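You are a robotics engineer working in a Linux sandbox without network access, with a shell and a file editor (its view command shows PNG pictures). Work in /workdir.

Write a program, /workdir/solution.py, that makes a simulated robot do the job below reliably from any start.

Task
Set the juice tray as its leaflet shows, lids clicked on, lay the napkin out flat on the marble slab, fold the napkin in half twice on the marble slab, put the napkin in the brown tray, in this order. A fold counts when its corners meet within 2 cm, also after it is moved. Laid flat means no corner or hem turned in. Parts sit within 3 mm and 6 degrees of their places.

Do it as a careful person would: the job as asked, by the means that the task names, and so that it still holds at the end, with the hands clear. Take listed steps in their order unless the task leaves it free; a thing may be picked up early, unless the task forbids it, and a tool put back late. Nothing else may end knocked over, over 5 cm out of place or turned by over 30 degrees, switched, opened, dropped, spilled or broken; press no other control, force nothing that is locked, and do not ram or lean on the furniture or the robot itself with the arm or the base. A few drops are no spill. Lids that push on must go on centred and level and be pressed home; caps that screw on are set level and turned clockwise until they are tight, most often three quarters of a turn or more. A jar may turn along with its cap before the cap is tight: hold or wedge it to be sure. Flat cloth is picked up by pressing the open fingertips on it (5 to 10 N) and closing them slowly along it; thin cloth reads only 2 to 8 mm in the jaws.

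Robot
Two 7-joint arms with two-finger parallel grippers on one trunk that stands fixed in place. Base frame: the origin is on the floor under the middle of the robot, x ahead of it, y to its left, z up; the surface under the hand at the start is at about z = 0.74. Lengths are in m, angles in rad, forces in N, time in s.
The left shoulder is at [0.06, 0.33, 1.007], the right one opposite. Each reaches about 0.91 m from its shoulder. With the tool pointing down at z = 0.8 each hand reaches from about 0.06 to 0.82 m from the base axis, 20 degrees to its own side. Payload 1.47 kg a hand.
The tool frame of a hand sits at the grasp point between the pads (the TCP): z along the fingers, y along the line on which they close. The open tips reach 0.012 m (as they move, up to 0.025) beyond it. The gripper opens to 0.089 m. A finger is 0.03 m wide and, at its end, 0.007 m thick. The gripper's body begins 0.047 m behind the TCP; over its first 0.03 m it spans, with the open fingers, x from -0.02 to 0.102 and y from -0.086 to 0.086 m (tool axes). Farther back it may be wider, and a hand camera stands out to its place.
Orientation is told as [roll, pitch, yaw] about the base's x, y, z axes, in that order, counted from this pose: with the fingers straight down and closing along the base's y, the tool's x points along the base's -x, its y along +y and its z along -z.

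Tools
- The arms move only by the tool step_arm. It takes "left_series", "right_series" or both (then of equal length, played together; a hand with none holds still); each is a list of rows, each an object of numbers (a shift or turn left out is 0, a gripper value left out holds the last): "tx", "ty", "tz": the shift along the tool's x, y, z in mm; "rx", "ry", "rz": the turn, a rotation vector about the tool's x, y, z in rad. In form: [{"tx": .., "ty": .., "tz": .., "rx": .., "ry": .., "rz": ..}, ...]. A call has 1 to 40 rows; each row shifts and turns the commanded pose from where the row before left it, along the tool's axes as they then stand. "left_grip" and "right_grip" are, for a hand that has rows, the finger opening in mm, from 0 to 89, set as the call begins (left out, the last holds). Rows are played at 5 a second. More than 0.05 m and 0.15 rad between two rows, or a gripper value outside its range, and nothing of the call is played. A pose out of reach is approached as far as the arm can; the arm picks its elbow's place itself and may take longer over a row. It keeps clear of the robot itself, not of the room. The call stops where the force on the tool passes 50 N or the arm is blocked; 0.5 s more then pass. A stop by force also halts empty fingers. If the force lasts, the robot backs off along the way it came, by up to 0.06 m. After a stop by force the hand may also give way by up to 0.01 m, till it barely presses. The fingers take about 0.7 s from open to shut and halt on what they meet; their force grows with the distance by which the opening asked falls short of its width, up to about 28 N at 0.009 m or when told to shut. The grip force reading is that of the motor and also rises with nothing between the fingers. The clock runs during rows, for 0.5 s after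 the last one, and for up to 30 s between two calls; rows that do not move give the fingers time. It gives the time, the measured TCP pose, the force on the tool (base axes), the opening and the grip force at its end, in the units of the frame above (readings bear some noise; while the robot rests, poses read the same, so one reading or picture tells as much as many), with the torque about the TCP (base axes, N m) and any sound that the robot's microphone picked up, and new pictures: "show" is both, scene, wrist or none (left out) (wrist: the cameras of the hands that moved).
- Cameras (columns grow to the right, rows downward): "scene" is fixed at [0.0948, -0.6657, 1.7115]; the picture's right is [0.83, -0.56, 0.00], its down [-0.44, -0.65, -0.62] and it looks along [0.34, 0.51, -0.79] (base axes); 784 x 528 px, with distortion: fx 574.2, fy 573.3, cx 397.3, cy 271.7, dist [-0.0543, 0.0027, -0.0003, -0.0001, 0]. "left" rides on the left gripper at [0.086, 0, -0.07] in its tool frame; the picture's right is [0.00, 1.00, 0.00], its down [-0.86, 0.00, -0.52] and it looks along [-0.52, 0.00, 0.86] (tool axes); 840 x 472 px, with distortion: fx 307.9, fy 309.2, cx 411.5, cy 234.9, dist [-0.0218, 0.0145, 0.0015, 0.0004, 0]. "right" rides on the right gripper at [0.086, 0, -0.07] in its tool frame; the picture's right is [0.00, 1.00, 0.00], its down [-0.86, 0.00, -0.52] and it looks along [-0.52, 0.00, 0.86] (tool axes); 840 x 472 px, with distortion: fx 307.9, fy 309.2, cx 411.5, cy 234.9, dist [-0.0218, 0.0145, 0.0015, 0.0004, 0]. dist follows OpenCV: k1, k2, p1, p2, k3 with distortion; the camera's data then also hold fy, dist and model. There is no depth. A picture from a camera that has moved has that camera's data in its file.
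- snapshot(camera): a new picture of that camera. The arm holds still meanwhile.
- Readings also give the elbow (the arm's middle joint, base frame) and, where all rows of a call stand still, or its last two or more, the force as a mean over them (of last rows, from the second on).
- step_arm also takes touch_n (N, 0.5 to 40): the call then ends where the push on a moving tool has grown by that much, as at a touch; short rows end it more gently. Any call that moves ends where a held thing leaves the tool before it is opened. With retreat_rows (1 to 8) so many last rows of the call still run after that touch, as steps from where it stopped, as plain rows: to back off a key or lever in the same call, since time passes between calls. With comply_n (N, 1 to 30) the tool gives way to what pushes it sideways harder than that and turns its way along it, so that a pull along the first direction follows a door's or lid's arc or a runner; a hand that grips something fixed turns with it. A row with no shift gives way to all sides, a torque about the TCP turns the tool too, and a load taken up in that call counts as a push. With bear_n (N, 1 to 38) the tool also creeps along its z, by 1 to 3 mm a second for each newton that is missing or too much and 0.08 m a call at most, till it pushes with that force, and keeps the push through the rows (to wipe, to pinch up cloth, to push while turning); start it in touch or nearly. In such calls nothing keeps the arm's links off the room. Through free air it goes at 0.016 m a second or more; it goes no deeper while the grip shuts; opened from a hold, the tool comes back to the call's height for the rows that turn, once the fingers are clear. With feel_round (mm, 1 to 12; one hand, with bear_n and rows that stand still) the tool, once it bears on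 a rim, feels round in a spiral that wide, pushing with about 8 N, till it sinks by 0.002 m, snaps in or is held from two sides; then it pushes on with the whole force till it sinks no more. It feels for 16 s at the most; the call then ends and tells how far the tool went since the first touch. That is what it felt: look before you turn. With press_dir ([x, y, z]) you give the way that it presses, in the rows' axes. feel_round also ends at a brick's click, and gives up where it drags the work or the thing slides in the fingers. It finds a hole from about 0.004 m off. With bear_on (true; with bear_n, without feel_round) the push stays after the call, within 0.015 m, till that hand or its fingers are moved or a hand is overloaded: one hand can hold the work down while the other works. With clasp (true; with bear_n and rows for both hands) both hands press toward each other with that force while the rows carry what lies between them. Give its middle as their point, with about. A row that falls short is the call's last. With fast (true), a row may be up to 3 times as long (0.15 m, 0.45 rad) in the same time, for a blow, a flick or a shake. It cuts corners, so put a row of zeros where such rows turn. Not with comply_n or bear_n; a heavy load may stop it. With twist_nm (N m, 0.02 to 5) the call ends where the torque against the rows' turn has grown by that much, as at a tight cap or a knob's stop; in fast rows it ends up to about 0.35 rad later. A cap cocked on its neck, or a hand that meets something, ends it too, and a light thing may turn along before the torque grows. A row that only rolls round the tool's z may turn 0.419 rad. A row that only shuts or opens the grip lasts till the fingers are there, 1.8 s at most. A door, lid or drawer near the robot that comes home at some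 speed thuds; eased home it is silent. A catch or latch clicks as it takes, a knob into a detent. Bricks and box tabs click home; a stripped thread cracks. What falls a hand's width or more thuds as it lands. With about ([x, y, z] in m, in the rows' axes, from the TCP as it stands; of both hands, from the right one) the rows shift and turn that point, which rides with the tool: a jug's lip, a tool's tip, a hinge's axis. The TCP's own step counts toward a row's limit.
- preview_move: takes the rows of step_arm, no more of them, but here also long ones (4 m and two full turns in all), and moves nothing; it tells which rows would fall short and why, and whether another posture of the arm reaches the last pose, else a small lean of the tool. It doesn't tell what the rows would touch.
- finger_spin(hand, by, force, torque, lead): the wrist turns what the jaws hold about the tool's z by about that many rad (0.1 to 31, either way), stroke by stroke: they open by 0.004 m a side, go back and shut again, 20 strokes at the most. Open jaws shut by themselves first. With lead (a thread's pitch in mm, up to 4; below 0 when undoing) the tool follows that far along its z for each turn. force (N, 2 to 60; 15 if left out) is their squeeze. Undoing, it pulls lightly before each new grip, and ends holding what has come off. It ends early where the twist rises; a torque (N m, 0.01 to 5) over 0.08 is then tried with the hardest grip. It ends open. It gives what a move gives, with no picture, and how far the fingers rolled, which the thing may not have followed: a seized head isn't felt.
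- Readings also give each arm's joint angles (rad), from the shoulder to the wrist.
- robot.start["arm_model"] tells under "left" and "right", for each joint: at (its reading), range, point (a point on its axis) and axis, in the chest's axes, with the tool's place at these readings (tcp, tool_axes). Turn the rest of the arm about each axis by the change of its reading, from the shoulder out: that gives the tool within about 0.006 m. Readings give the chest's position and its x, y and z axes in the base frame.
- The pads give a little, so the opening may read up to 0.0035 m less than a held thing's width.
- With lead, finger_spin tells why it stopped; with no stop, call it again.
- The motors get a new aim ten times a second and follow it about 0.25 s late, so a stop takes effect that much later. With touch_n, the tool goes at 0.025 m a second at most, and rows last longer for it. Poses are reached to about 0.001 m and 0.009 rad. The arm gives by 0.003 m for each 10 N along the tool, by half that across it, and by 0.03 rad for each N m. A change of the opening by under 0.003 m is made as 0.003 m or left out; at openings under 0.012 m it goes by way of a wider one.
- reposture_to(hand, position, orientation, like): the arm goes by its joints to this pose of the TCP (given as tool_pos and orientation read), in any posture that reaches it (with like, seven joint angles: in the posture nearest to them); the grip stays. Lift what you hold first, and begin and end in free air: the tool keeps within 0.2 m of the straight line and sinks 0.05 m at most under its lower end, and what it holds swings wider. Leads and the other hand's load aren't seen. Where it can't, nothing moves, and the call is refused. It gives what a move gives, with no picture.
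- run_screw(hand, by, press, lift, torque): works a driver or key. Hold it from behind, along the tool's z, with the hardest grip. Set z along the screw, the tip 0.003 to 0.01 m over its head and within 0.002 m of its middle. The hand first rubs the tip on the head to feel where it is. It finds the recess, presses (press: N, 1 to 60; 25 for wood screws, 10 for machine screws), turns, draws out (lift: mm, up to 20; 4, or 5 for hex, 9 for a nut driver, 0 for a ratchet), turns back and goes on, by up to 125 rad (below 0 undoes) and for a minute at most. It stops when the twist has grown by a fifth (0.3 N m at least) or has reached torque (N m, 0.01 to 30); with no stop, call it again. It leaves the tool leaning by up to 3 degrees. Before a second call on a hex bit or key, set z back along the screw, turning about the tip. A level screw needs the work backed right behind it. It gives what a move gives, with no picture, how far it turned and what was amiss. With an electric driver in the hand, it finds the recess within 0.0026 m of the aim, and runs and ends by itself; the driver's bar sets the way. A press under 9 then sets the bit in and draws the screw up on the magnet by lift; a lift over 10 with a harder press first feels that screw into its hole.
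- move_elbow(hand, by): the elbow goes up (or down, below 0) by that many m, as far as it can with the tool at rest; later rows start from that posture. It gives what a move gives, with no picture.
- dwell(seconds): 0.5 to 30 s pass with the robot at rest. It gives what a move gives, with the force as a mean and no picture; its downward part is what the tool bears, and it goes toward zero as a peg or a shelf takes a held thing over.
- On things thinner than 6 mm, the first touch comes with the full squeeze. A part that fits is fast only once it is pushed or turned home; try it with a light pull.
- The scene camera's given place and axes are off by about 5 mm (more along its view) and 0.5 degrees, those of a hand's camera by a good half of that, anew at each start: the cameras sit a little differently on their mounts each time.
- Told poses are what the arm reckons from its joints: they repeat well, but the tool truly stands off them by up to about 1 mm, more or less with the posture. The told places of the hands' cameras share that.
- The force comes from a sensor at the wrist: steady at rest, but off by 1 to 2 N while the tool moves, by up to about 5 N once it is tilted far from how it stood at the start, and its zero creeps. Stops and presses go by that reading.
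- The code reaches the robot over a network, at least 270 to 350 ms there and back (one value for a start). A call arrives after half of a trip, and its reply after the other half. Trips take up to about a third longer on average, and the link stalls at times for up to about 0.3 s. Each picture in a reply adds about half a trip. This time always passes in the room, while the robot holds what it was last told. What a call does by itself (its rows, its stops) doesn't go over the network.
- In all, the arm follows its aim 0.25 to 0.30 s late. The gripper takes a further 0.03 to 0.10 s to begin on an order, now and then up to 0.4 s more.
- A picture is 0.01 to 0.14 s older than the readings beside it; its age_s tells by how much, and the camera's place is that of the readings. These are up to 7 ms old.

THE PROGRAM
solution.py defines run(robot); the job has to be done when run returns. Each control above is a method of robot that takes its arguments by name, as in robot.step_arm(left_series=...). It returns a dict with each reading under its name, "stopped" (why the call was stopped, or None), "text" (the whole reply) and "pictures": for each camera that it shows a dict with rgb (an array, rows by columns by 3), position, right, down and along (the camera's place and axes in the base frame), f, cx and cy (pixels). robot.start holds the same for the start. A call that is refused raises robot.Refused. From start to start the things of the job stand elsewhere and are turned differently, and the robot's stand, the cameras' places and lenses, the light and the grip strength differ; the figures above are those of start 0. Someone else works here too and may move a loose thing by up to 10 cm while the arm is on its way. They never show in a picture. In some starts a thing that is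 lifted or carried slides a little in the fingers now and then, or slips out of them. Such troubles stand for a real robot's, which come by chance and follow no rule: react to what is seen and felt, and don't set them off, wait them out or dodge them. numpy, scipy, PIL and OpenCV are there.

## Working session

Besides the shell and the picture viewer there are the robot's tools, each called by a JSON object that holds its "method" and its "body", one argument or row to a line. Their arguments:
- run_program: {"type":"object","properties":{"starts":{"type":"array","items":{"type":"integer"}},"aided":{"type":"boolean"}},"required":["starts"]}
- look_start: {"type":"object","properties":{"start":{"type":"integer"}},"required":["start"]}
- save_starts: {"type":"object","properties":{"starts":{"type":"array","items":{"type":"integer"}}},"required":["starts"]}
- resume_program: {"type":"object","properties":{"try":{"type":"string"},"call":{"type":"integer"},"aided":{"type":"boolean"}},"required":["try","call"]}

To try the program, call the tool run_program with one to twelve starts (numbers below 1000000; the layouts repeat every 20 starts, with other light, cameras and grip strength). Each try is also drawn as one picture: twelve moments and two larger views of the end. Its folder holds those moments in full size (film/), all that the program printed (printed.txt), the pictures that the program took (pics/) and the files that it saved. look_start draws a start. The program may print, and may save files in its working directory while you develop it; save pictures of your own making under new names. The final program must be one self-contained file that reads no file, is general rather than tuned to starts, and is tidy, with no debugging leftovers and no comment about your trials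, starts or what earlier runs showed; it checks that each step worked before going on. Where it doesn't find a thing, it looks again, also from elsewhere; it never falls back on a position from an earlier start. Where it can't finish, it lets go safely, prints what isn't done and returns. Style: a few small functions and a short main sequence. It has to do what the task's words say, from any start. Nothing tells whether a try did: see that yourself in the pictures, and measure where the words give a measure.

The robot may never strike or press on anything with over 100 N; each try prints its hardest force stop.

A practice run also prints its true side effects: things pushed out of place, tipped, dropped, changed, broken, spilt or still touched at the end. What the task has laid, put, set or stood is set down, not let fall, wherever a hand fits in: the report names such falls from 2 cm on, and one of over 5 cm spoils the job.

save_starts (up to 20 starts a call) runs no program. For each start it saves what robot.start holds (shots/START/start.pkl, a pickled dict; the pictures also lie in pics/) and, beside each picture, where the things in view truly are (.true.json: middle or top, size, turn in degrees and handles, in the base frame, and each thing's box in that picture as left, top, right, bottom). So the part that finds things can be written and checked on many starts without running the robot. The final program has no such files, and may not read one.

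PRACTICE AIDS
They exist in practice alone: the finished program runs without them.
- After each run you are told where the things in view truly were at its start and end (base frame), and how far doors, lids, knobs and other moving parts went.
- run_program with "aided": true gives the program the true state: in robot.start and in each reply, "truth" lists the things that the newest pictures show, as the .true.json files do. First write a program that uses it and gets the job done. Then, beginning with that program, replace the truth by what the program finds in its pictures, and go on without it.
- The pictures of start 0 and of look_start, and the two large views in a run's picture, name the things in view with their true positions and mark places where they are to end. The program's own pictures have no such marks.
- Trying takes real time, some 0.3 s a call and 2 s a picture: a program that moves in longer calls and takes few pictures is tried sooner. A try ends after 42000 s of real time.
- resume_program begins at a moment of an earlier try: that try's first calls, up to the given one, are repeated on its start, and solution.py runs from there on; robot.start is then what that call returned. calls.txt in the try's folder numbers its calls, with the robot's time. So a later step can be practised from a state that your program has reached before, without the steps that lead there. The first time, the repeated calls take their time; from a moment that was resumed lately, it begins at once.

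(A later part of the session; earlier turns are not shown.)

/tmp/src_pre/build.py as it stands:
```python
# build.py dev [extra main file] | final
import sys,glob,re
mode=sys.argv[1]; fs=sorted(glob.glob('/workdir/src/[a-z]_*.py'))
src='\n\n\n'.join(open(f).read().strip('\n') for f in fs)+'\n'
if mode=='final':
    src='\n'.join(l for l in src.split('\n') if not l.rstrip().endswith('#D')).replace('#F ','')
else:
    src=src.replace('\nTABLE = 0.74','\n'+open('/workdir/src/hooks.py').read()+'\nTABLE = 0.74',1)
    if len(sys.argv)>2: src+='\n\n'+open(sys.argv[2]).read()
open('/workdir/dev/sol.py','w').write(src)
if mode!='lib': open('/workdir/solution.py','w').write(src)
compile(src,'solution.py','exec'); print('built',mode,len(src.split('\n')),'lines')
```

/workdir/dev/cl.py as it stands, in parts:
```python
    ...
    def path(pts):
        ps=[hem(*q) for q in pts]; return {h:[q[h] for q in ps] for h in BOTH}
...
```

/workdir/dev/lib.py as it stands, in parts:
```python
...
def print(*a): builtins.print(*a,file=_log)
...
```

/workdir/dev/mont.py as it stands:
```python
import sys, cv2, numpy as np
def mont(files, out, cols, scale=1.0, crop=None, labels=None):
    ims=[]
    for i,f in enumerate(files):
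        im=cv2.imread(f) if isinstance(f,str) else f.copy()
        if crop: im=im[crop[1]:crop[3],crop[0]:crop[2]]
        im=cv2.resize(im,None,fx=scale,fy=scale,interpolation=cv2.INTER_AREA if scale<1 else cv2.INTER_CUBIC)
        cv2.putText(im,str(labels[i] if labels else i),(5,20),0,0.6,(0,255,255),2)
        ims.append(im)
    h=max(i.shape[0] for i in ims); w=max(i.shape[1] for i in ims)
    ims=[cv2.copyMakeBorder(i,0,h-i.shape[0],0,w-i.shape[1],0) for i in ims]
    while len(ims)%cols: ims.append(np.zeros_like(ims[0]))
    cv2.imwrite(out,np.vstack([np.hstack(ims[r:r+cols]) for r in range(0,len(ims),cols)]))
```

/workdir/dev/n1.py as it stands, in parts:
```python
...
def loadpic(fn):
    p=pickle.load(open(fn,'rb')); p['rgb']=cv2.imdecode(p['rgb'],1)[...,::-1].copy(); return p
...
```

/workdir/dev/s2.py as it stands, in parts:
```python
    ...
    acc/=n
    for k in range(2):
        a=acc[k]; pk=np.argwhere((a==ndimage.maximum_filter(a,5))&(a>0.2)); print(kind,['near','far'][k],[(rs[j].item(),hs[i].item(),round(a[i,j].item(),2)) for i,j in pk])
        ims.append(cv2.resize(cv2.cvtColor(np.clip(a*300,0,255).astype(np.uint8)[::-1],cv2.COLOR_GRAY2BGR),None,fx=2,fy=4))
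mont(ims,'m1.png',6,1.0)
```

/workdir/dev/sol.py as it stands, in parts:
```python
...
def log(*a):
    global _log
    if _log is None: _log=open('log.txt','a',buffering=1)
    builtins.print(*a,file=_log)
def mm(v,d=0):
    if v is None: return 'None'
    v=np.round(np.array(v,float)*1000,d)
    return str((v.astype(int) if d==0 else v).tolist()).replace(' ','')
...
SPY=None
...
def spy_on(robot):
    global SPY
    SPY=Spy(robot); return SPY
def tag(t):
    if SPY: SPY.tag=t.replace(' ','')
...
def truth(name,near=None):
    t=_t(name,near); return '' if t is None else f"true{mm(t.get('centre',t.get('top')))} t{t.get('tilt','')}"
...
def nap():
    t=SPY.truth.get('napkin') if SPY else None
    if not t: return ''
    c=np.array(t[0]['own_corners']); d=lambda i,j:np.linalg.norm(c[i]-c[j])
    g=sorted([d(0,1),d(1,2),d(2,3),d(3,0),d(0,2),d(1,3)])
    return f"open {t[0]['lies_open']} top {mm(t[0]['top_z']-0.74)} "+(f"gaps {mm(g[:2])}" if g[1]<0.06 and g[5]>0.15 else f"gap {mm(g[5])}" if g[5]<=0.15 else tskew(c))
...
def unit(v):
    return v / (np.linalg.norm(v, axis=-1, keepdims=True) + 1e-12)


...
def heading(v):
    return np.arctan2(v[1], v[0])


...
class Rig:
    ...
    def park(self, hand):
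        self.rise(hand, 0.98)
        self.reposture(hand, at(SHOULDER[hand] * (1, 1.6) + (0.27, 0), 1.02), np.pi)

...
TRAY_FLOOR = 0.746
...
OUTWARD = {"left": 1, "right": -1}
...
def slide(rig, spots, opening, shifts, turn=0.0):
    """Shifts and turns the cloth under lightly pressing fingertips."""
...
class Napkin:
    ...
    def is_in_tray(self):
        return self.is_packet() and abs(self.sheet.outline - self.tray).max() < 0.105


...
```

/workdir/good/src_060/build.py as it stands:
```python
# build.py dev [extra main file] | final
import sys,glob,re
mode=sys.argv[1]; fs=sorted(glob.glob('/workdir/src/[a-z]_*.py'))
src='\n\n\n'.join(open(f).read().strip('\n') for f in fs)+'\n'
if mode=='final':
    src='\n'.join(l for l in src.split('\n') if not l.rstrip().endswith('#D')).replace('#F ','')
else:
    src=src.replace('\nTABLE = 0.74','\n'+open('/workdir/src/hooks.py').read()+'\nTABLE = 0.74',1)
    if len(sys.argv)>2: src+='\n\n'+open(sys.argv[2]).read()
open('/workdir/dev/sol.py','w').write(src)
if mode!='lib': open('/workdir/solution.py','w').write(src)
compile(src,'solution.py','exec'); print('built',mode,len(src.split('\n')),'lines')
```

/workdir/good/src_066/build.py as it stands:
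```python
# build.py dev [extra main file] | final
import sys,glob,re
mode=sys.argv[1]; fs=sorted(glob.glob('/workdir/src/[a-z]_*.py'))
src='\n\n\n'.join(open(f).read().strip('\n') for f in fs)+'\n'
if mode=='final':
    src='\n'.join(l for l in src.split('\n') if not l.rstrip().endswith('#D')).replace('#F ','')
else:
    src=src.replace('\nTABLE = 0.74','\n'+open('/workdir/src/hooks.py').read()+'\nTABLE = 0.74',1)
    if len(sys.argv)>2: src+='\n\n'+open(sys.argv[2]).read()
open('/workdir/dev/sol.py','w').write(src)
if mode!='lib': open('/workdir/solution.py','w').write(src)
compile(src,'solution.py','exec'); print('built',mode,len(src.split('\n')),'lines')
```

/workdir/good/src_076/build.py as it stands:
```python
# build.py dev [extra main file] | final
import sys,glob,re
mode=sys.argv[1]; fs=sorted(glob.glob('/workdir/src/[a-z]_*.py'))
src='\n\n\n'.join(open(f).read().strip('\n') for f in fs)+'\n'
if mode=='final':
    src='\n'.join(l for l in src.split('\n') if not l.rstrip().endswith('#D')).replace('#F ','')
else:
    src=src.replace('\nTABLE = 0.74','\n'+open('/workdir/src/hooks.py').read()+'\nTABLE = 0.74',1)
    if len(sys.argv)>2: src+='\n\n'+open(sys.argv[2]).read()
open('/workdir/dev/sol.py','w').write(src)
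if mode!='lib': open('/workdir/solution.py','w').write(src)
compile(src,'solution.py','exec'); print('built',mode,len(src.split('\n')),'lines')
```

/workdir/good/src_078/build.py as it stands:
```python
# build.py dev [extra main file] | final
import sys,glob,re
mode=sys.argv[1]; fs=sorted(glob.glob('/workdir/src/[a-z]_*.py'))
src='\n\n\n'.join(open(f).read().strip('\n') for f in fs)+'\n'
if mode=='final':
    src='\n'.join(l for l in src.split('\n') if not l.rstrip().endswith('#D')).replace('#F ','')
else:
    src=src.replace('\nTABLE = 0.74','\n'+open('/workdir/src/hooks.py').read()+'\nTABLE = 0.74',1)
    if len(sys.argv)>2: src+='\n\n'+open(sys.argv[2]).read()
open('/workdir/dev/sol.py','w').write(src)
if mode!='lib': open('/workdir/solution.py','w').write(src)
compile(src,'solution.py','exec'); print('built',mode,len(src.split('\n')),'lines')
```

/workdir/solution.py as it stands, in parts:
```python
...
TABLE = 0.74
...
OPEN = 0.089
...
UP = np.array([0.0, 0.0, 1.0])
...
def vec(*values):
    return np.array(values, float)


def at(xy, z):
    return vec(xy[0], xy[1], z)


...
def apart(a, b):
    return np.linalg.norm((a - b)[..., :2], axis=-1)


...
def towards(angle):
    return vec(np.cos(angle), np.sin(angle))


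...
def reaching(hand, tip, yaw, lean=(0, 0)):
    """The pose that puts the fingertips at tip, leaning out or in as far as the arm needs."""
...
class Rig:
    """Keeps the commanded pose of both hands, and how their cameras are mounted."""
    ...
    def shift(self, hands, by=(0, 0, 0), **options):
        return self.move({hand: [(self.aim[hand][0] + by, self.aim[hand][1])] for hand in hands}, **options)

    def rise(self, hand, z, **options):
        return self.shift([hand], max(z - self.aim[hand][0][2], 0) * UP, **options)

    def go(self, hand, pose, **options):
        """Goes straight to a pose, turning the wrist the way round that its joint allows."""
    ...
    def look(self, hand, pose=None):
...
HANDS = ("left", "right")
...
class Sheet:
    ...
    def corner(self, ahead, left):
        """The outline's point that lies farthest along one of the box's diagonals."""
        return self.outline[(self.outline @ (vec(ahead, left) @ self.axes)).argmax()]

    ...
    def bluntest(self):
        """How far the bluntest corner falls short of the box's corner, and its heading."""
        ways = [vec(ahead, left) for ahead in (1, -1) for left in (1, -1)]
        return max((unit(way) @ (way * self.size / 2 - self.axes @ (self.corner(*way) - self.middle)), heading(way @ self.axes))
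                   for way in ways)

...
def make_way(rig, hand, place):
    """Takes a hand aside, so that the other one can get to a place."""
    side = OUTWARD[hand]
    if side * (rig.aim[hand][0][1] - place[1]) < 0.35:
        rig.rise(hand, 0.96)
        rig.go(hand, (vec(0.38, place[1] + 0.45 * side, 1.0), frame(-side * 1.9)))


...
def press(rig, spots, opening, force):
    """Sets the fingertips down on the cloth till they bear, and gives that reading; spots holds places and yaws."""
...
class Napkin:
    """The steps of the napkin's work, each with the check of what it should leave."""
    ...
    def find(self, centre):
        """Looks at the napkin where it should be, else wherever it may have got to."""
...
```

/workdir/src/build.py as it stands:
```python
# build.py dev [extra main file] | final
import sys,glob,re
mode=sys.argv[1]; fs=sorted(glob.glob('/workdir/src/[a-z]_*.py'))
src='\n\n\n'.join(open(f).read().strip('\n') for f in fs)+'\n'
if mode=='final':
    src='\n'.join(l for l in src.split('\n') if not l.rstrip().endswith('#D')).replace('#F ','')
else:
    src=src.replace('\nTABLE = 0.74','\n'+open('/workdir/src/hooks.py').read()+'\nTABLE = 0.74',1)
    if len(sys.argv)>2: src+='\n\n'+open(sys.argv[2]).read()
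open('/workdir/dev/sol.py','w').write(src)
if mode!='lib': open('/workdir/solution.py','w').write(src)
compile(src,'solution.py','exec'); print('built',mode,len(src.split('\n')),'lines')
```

View /workdir/dev/m1.png

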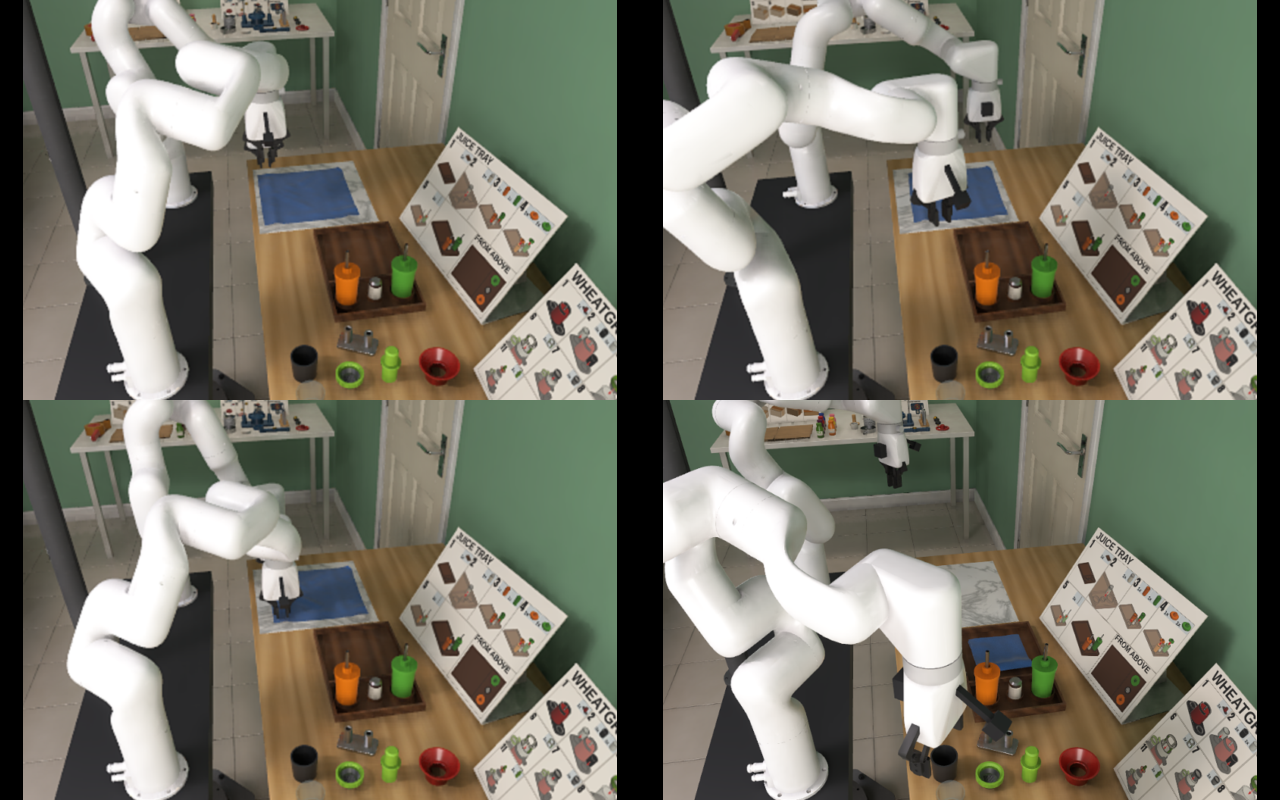

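```bash
cd /workdir && cat > dev/x_c.py <<'E'
def closeup(rig, n, label):
    s = n.sheet; b = s.bluntest(); way = np.sign(towards(b[1]) @ s.axes.T); q = s.corner(*way)
    t = SPY.truth.get('napkin'); c = np.array(t[0]['own_corners']); c = c[apart(c, q).argmin()]
    log('NOTE', label, 'blunt', mm(b[0]), round(b[1], 1), 'corner', mm(q), 'true', mm(c), 'out', mm((c[:2] - q) @ towards(b[1])), 'z', mm(c[2] - TABLE))
    return q, b[1]
def sidelook(rig, q, out):
    hand = 'left' if q[1] > 0.25 else 'right'
    make_way(rig, HANDS[hand == 'left'], q); rig.rise(hand, 0.9); tag('side')
    for d in (np.pi, np.pi / 2):
        yaw = out + d
        rig.go(hand, reaching(hand, at(q - 0.02 * towards(yaw), TABLE + 0.06), yaw), grip=OPEN)
        rig.look(hand, reaching(hand, at(q - 0.03 * towards(yaw), TABLE + 0.03), yaw))
    rig.rise(hand, 0.9); tag('down')
def run(robot):
    robot = spy_on(robot); rig = Rig(robot); slab = vec(0.465, 0.275)
    n = Napkin(rig, slab, vec(0.545, -0.035)); n.find(slab)
    q, out = closeup(rig, n, 'start')
    sidelook(rig, q, out)
    hand = 'left' if q[1] > 0.25 else 'right'
    for inset, force in ((0.006, 3), (0.0, 8)):
        spot = q - inset * towards(out)
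        f = press(rig, {hand: (spot, out + np.pi)}, 0.004, force)
        rig.shift([hand], at(-0.035 * towards(out), 0), step=0.008, bear_n=f); rig.shift([hand], 0.05 * UP)
        n.find(slab); q, out = closeup(rig, n, f'drag{inset}')
    sidelook(rig, q, out)
E
python src/build.py dev dev/x_c.py
```

```text
built dev 1570 lines
```

{"method": "resume_program", "body": {
  "try": "078_start141",
  "call": 367,
  "aided": true
}}

```text
start 141: the program crashed; ended at 743 s after 13 calls; force stops 0; side effects: none; picture: runs/079_start141/film.png
truly, at the start (base frame, m): white spice shaker middle [0.394, -0.281, 0.767], turned 161.0 degrees; green juice cup middle [0.38, 0.045, 0.782], turned -125.0 degrees; steel straw middle [0.456, -0.31, 0.82], turned -117.0 degrees; orange juice cup middle [0.398, -0.061, 0.782], turned -89.0 degrees; steel straw middle [0.496, -0.329, 0.82], turned -117.0 degrees; green cup lid middle [0.326, -0.241, 0.754], turned 178.0 degrees; orange cup lid middle [0.342, -0.15, 0.754], turned 62.0 degrees; napkin middle [0.705, 0.302, 0.756], its own corners [[0.777, 0.391, 0.746], [0.805, 0.327, 0.747], [0.748, 0.169, 0.741], [0.601, 0.332, 0.741]], 36% lying open; marble slab top [0.465, 0.275, 0.74], turned -90.0 degrees; brown tray top [0.545, -0.035, 0.746], turned -90.0 degrees; brown tray middle [0.545, -0.09, 0.751], turned -90.0 degrees; steel straw holder middle [0.476, -0.32, 0.762], turned -117.0 degrees; black pulp beaker middle [0.355, -0.372, 0.767], turned -90.0 degrees; green pusher middle [0.52, -0.41, 0.781], turned -90.0 degrees; green froth sieve middle [0.44, -0.405, 0.752], turned -90.0 degrees; leaflet middle [0.819, -0.092, 0.873], turned -81.0 degrees
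truly, at the end (base frame, m): white spice shaker middle [0.545, -0.192, 0.773], turned -10.0 degrees; green juice cup middle [0.61, -0.192, 0.788], turned -160.0 degrees; steel straw middle [0.609, -0.192, 0.823], turned -106.0 degrees; orange juice cup middle [0.478, -0.192, 0.788], turned -161.0 degrees; steel straw middle [0.477, -0.192, 0.822], turned -91.0 degrees; green cup lid middle [0.61, -0.192, 0.839], turned -97.0 degrees; orange cup lid middle [0.478, -0.192, 0.839], turned -46.0 degrees; napkin middle [0.447, 0.277, 0.742], its own corners [[0.583, 0.418, 0.741], [0.572, 0.157, 0.752], [0.311, 0.135, 0.741], [0.309, 0.41, 0.741]], 100% lying open; marble slab top [0.465, 0.275, 0.74], turned -90.0 degrees; brown tray top [0.545, -0.035, 0.746], turned -90.0 degrees; steel straw holder middle [0.476, -0.32, 0.762], turned -117.0 degrees; black pulp beaker middle [0.355, -0.372, 0.767], turned -90.0 degrees; brown tray middle [0.545, -0.09, 0.751], turned -90.0 degrees; green froth sieve middle [0.44, -0.405, 0.752], turned -90.0 degrees; green pusher middle [0.52, -0.41, 0.781], turned -90.0 degrees; clear shot beaker middle [0.355, -0.457, 0.767], turned -90.0 degrees
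Traceback (most recent call last):
  File "solution.py", line 1561, in run
    q, out = closeup(rig, n, 'start')
             ~~~~~~~^^^^^^^^^^^^^^^^^
  File "solution.py", line 1547, in closeup
    t = SPY.truth.get('napkin'); c = np.array(t[0]['own_corners']); c = c[apart(c, q).argmin()]
                                                                          ~~~~~^^^^^^
  File "solution.py", line 141, in apart
    return np.linalg.norm((a - b)[..., :2], axis=-1)
                           ~~^~~
ValueError: operands could not be broadcast together with shapes (4,3) (2,)
```

```bash
cd /workdir && sed -i 's/c = c\[apart(c, q).argmin()\]/c = c[apart(c[:, :2], q).argmin()]/' dev/x_c.py && python src/build.py dev dev/x_c.py
```

```text
built dev 1570 lines
```

{"method": "resume_program", "body": {
  "try": "078_start141",
  "call": 367,
  "aided": true
}}

```text
start 141: the program ran to its end; ended at 826 s after 58 calls; force stops 0; side effects: none; picture: runs/080_start141/film.png
truly, at the start (base frame, m): white spice shaker middle [0.394, -0.281, 0.767], turned 161.0 degrees; green juice cup middle [0.38, 0.045, 0.782], turned -125.0 degrees; steel straw middle [0.456, -0.31, 0.82], turned -117.0 degrees; orange juice cup middle [0.398, -0.061, 0.782], turned -89.0 degrees; steel straw middle [0.496, -0.329, 0.82], turned -117.0 degrees; green cup lid middle [0.326, -0.241, 0.754], turned 178.0 degrees; orange cup lid middle [0.342, -0.15, 0.754], turned 62.0 degrees; napkin middle [0.705, 0.302, 0.756], its own corners [[0.777, 0.391, 0.746], [0.805, 0.327, 0.747], [0.748, 0.169, 0.741], [0.601, 0.332, 0.741]], 36% lying open; marble slab top [0.465, 0.275, 0.74], turned -90.0 degrees; brown tray top [0.545, -0.035, 0.746], turned -90.0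 degrees; brown tray middle [0.545, -0.09, 0.751], turned -90.0 degrees; steel straw holder middle [0.476, -0.32, 0.762], turned -117.0 degrees; black pulp beaker middle [0.355, -0.372, 0.767], turned -90.0 degrees; green pusher middle [0.52, -0.41, 0.781], turned -90.0 degrees; green froth sieve middle [0.44, -0.405, 0.752], turned -90.0 degrees; leaflet middle [0.819, -0.092, 0.873], turned -81.0 degrees
truly, at the end (base frame, m): white spice shaker middle [0.545, -0.192, 0.773], turned -10.0 degrees; green juice cup middle [0.61, -0.192, 0.788], turned -160.0 degrees; steel straw middle [0.609, -0.192, 0.823], turned -106.0 degrees; orange juice cup middle [0.478, -0.192, 0.788], turned -161.0 degrees; steel straw middle [0.477, -0.192, 0.822], turned -91.0 degrees; green cup lid middle [0.61, -0.192, 0.839], turned -97.0 degrees; orange cup lid middle [0.478, -0.192, 0.839], turned -46.0 degrees; napkin middle [0.445, 0.278, 0.742], its own corners [[0.583, 0.417, 0.741], [0.559, 0.162, 0.75], [0.311, 0.135, 0.741], [0.309, 0.41, 0.741]], 97% lying open; marble slab top [0.465, 0.275, 0.74], turned -90.0 degrees; brown tray top [0.545, -0.035, 0.746], turned -90.0 degrees; brown tray middle [0.545, -0.09, 0.751], turned -90.0 degrees; leaflet middle [0.819, -0.092, 0.873], turned -81.0 degrees
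```

```bash
cd /workdir/dev; cat > sv.py <<'E'
from n1 import *
d=sorted(glob.glob('/workdir/runs/*_start*'),key=os.path.getmtime)[-1] if len(sys.argv)<2 else '/workdir/runs/'+sys.argv[1]
print(d); print(''.join(l for l in open(d+'/log.txt') if 'NOTE' in l))
fs=sorted(glob.glob(d+'/*_side.pkl'))
if fs: mont([np.clip(loadpic(f)['rgb'][20:400,220:600,::-1]*1.3,0,255).astype(np.uint8) for f in fs],'m1.png',min(len(fs),3 if len(fs)>4 else 2),1.0 if len(fs)>4 else 1.5,labels=[f.split('/')[-1][:6] for f in fs])
E
python sv.py
```

```text
/workdir/runs/080_start141
NOTE start blunt 18 -0.8 corner [571,152] true [572,157,752] out -3 z 12
NOTE drag0.006 blunt 31 -0.8 corner [571,169] true [559,162,750] out -4 z 10
NOTE drag0.0 blunt 31 -0.8 corner [569,168] true [559,162,750] out -3 z 10
```

View /workdir/dev/m1.png

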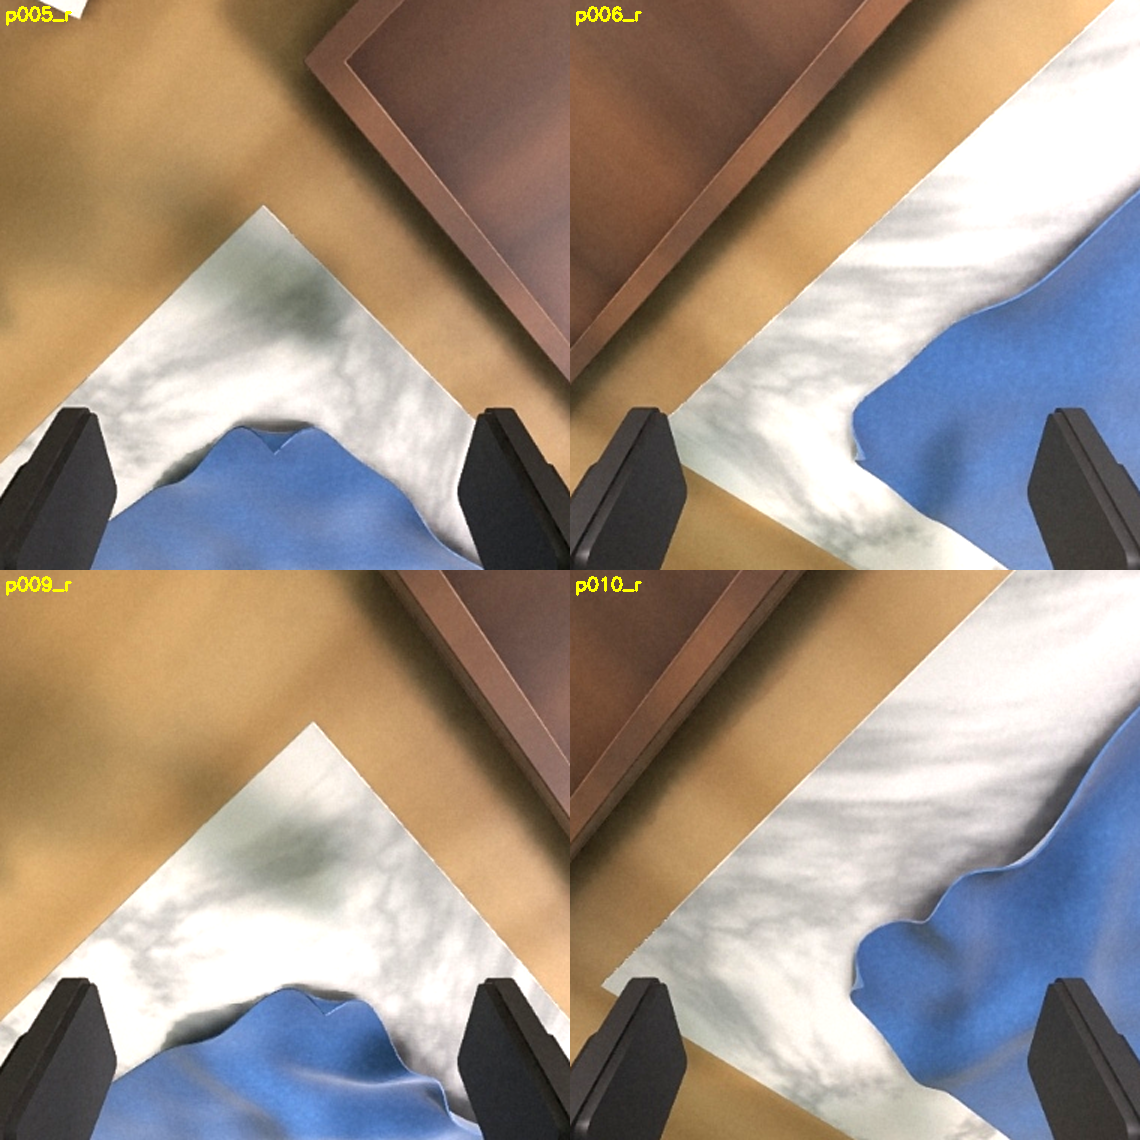

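```bash
cd /workdir && python - <<'E'
s=open('dev/x_c.py').read()
i=s.index("    sidelook(rig, q, out)\n    hand =")
s=s[:i]+'''    for k in range(2):
        sheet = n.sheet; way = np.sign(towards(out) @ sheet.axes.T)
        ways = {hand: way * way[1] * side for hand, side in OUTWARD.items()}
        spots = {hand: (sheet.corner(*w) - 0.03 * w @ sheet.axes, heading(-w @ sheet.axes)) for hand, w in ways.items()}
        slide(rig, spots, 0.004, [0.075 * (w @ way > 0) * unit(w @ sheet.axes) for w in ways.values()])
        log('NOTE F', rig.force('left'), rig.force('right'))
        n.find(slab); q2, out2 = closeup(rig, n, f'stroke{k}')
        sidelook(rig, n.sheet.corner(*way), out)
'''
open('dev/x_c.py','w').write(s)
E
python src/build.py dev dev/x_c.py
```

```text
built dev 1570 lines
```

{"method": "resume_program", "body": {
  "try": "078_start141",
  "call": 367,
  "aided": true
}}

```text
start 141: the program ran to its end; ended at 832 s after 56 calls; force stops 0; side effects: none; picture: runs/081_start141/film.png
truly, at the start (base frame, m): white spice shaker middle [0.394, -0.281, 0.767], turned 161.0 degrees; green juice cup middle [0.38, 0.045, 0.782], turned -125.0 degrees; steel straw middle [0.456, -0.31, 0.82], turned -117.0 degrees; orange juice cup middle [0.398, -0.061, 0.782], turned -89.0 degrees; steel straw middle [0.496, -0.329, 0.82], turned -117.0 degrees; green cup lid middle [0.326, -0.241, 0.754], turned 178.0 degrees; orange cup lid middle [0.342, -0.15, 0.754], turned 62.0 degrees; napkin middle [0.705, 0.302, 0.756], its own corners [[0.777, 0.391, 0.746], [0.805, 0.327, 0.747], [0.748, 0.169, 0.741], [0.601, 0.332, 0.741]], 36% lying open; marble slab top [0.465, 0.275, 0.74], turned -90.0 degrees; brown tray top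 [0.545, -0.035, 0.746], turned -90.0 degrees; brown tray middle [0.545, -0.09, 0.751], turned -90.0 degrees; steel straw holder middle [0.476, -0.32, 0.762], turned -117.0 degrees; black pulp beaker middle [0.355, -0.372, 0.767], turned -90.0 degrees; green pusher middle [0.52, -0.41, 0.781], turned -90.0 degrees; green froth sieve middle [0.44, -0.405, 0.752], turned -90.0 degrees; leaflet middle [0.819, -0.092, 0.873], turned -81.0 degrees
truly, at the end (base frame, m): white spice shaker middle [0.545, -0.192, 0.773], turned -10.0 degrees; green juice cup middle [0.61, -0.192, 0.788], turned -160.0 degrees; steel straw middle [0.609, -0.192, 0.823], turned -106.0 degrees; orange juice cup middle [0.478, -0.192, 0.788], turned -161.0 degrees; steel straw middle [0.477, -0.192, 0.822], turned -91.0 degrees; green cup lid middle [0.61, -0.192, 0.839], turned -97.0 degrees; orange cup lid middle [0.478, -0.192, 0.839], turned -46.0 degrees; napkin middle [0.325, 0.403, 0.755], its own corners [[0.274, 0.474, 0.681], [0.448, 0.419, 0.749], [0.314, 0.303, 0.741], [0.307, 0.407, 0.75]], 37% lying open; marble slab top [0.465, 0.275, 0.74], turned -90.0 degrees; brown tray top [0.545, -0.035, 0.746], turned -90.0 degrees; steel straw holder middle [0.476, -0.32, 0.762], turned -117.0 degrees; black pulp beaker middle [0.355, -0.372, 0.767], turned -90.0 degrees; brown tray middle [0.545, -0.09, 0.751], turned -90.0 degrees; green froth sieve middle [0.44, -0.405, 0.752], turned -90.0 degrees; green pusher middle [0.52, -0.41, 0.781], turned -90.0 degrees; clear shot beaker middle [0.355, -0.457, 0.767], turned -90.0 degrees
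```

```bash
cd /workdir/dev; python sv.py
```

```text
/workdir/runs/081_start141
NOTE start blunt 18 -0.8 corner [568,148] true [572,157,752] out -4 z 12
NOTE F [ 0.6  0.6 -0.2] [ 0.5 -0.2  0.3]
NOTE stroke0 blunt 19 0.8 corner [556,417] true [557,422,741] out 4 z 1
NOTE F [ 4.4 -3.1 -0.2] [-3.4  3.5  0. ]
NOTE stroke1 blunt 79 3.1 corner [257,363] true [307,407,750] out -48 z 10
```

View /workdir/dev/m1.png

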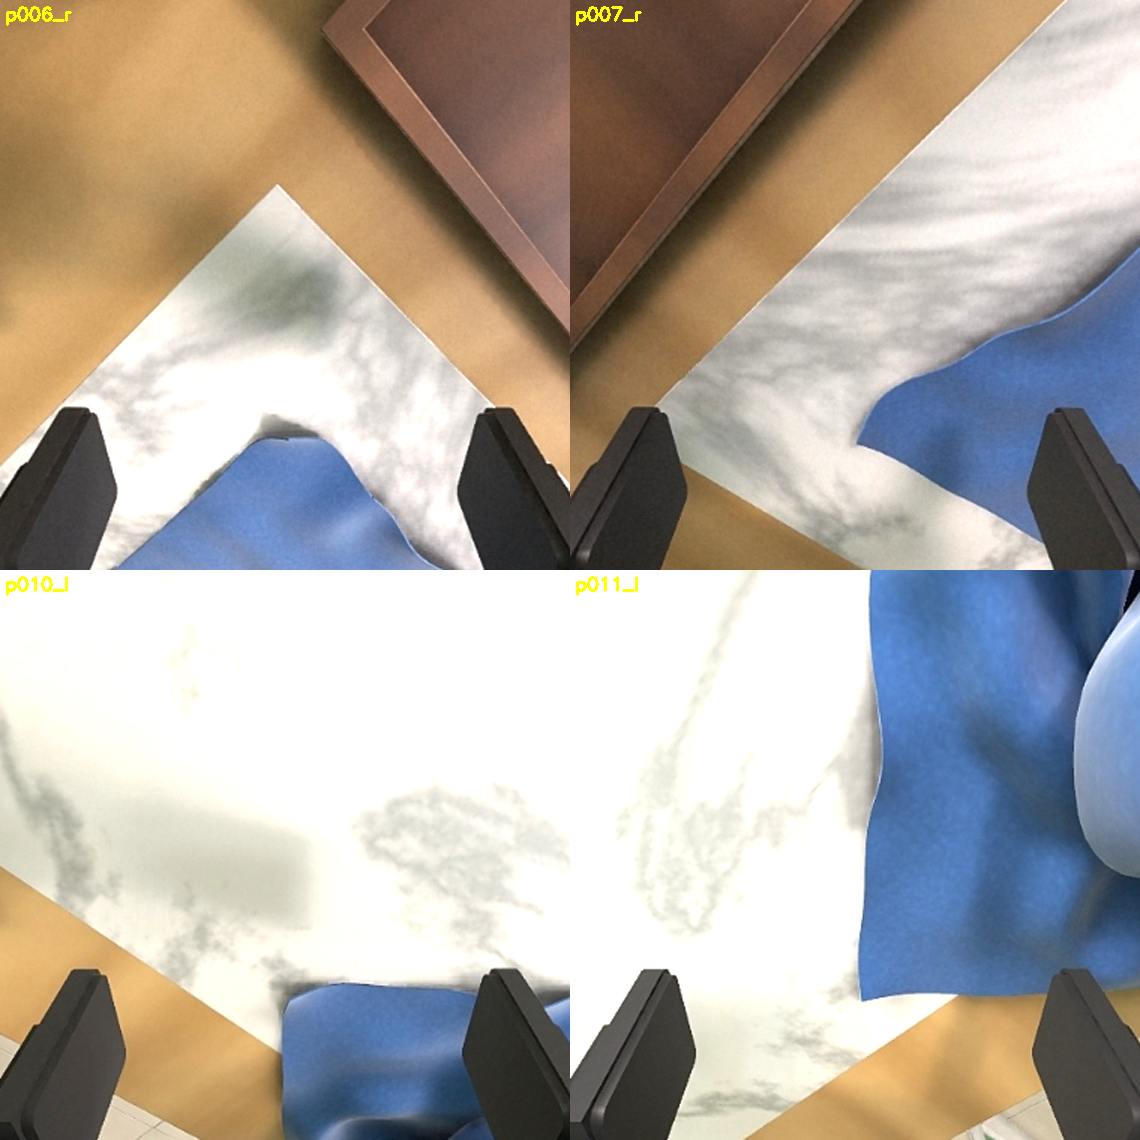

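```bash
cd /workdir; cat > dev/x_p.py <<'E'
def rep(n, label):
    n.find(n.tray); c = np.array(SPY.truth['napkin'][0]['own_corners'])
    log('NOTE', label, mm(c - at(n.tray, TRAY_FLOOR)), nap(), 'size', mm(n.sheet.size), 'in', n.is_in_tray())
def sidelook(rig, q):
    make_way(rig, 'right', q); rig.rise('left', 0.9); tag('side')
    rig.look('left', reaching('left', at(q - (0, 0.01), TABLE + 0.06), -np.pi / 2, (0, -0.3)))
    rig.rise('left', 0.9); tag('down')
def run(robot):
    robot = spy_on(robot); rig = Rig(robot); slab = vec(0.415, 0.225)
    make_way(rig, 'left', slab); rig.park('right')
    n = Napkin.__new__(Napkin); n.rig, n.slab, n.tray, n.edge = rig, slab, vec(0.495, -0.085), 0.46
    rep(n, 'start'); q = n.sheet.corner(-1, 1)
    sidelook(rig, q)
    for k, (dx, dy) in enumerate(((0.03, -0.015), (0.012, -0.012))):
        press(rig, {'left': (q + (dx, dy), -np.pi / 2)}, 0.004, 3); rig.shift(['left'], 0.05 * UP)
        sidelook(rig, q); rep(n, f'pat{k}')
E
python src/build.py dev dev/x_p.py
```

```text
built dev 1561 lines
```

{"method": "resume_program", "body": {
  "try": "078_start143",
  "call": 327,
  "aided": true
}}

```text
start 143: the program ran to its end; ended at 728 s after 46 calls; force stops 0; side effects: none; picture: runs/082_start143/film.png
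truly, at the start (base frame, m): white spice shaker middle [0.444, -0.357, 0.767], turned -85.0 degrees; green juice cup middle [0.329, 0.044, 0.783], turned 0.0 degrees; steel straw middle [0.551, -0.393, 0.82], turned -77.0 degrees; orange juice cup middle [0.312, -0.068, 0.782], turned 84.0 degrees; steel straw middle [0.594, -0.383, 0.82], turned -77.0 degrees; green cup lid middle [0.319, -0.308, 0.754], turned 128.0 degrees; orange cup lid middle [0.317, -0.189, 0.754], turned -129.0 degrees; napkin middle [0.658, 0.247, 0.754], its own corners [[0.72, 0.298, 0.768], [0.772, 0.245, 0.742], [0.665, 0.106, 0.776], [0.551, 0.286, 0.749]], 39% lying open; marble slab top [0.415, 0.225, 0.74], turned -90.0 degrees; brown tray top [0.495, -0.085, 0.746], turned -90.0 degrees; clear juicing bowl middle [0.33, -0.65, 0.767], turned -90.0 degrees; clear shot beaker middle [0.305, -0.507, 0.767], turned -90.0 degrees; white wiper cage middle [0.32, -0.805, 0.771], turned -70.0 degrees; orange shaft seal middle [0.405, -0.535, 0.746], turned -90.0 degrees; red juicer base middle [0.515, -0.685, 0.805], turned -90.0 degrees; green pusher middle [0.47, -0.46, 0.781], turned -90.0 degrees
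truly, at the end (base frame, m): white spice shaker middle [0.494, -0.242, 0.773], turned 30.0 degrees; green juice cup middle [0.56, -0.242, 0.788], turned -42.0 degrees; orange juice cup middle [0.429, -0.243, 0.788], turned 44.0 degrees; steel straw middle [0.428, -0.244, 0.822], turned -88.0 degrees; green cup lid middle [0.56, -0.242, 0.839], turned -113.0 degrees; orange cup lid middle [0.429, -0.243, 0.839], turned 126.0 degrees; napkin middle [0.492, -0.083, 0.749], its own corners [[0.427, -0.016, 0.748], [0.43, -0.018, 0.747], [0.434, -0.014, 0.747], [0.429, -0.021, 0.749]], 26% lying open; marble slab top [0.415, 0.225, 0.74], turned -90.0 degrees; brown tray top [0.495, -0.085, 0.746], turned -90.0 degrees; brown tray middle [0.495, -0.14, 0.751], turned -90.0 degrees; leaflet middle [0.754, -0.033, 0.873], turned -89.0 degrees
```

```bash
cd /workdir/dev; python sv.py
```

```text
/workdir/runs/082_start143
NOTE start [[-66,67,25],[-63,65,18],[-52,73,8],[-64,62,25]] open 0.26 top 31 gap 24 size [143,142] in True
NOTE pat0 [[-68,69,2],[-65,67,1],[-61,71,1],[-66,64,3]] open 0.26 top 22 gap 9 size [142,141] in True
NOTE pat1 [[-68,69,2],[-65,67,1],[-61,71,1],[-66,64,3]] open 0.26 top 22 gap 9 size [143,141] in True
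```

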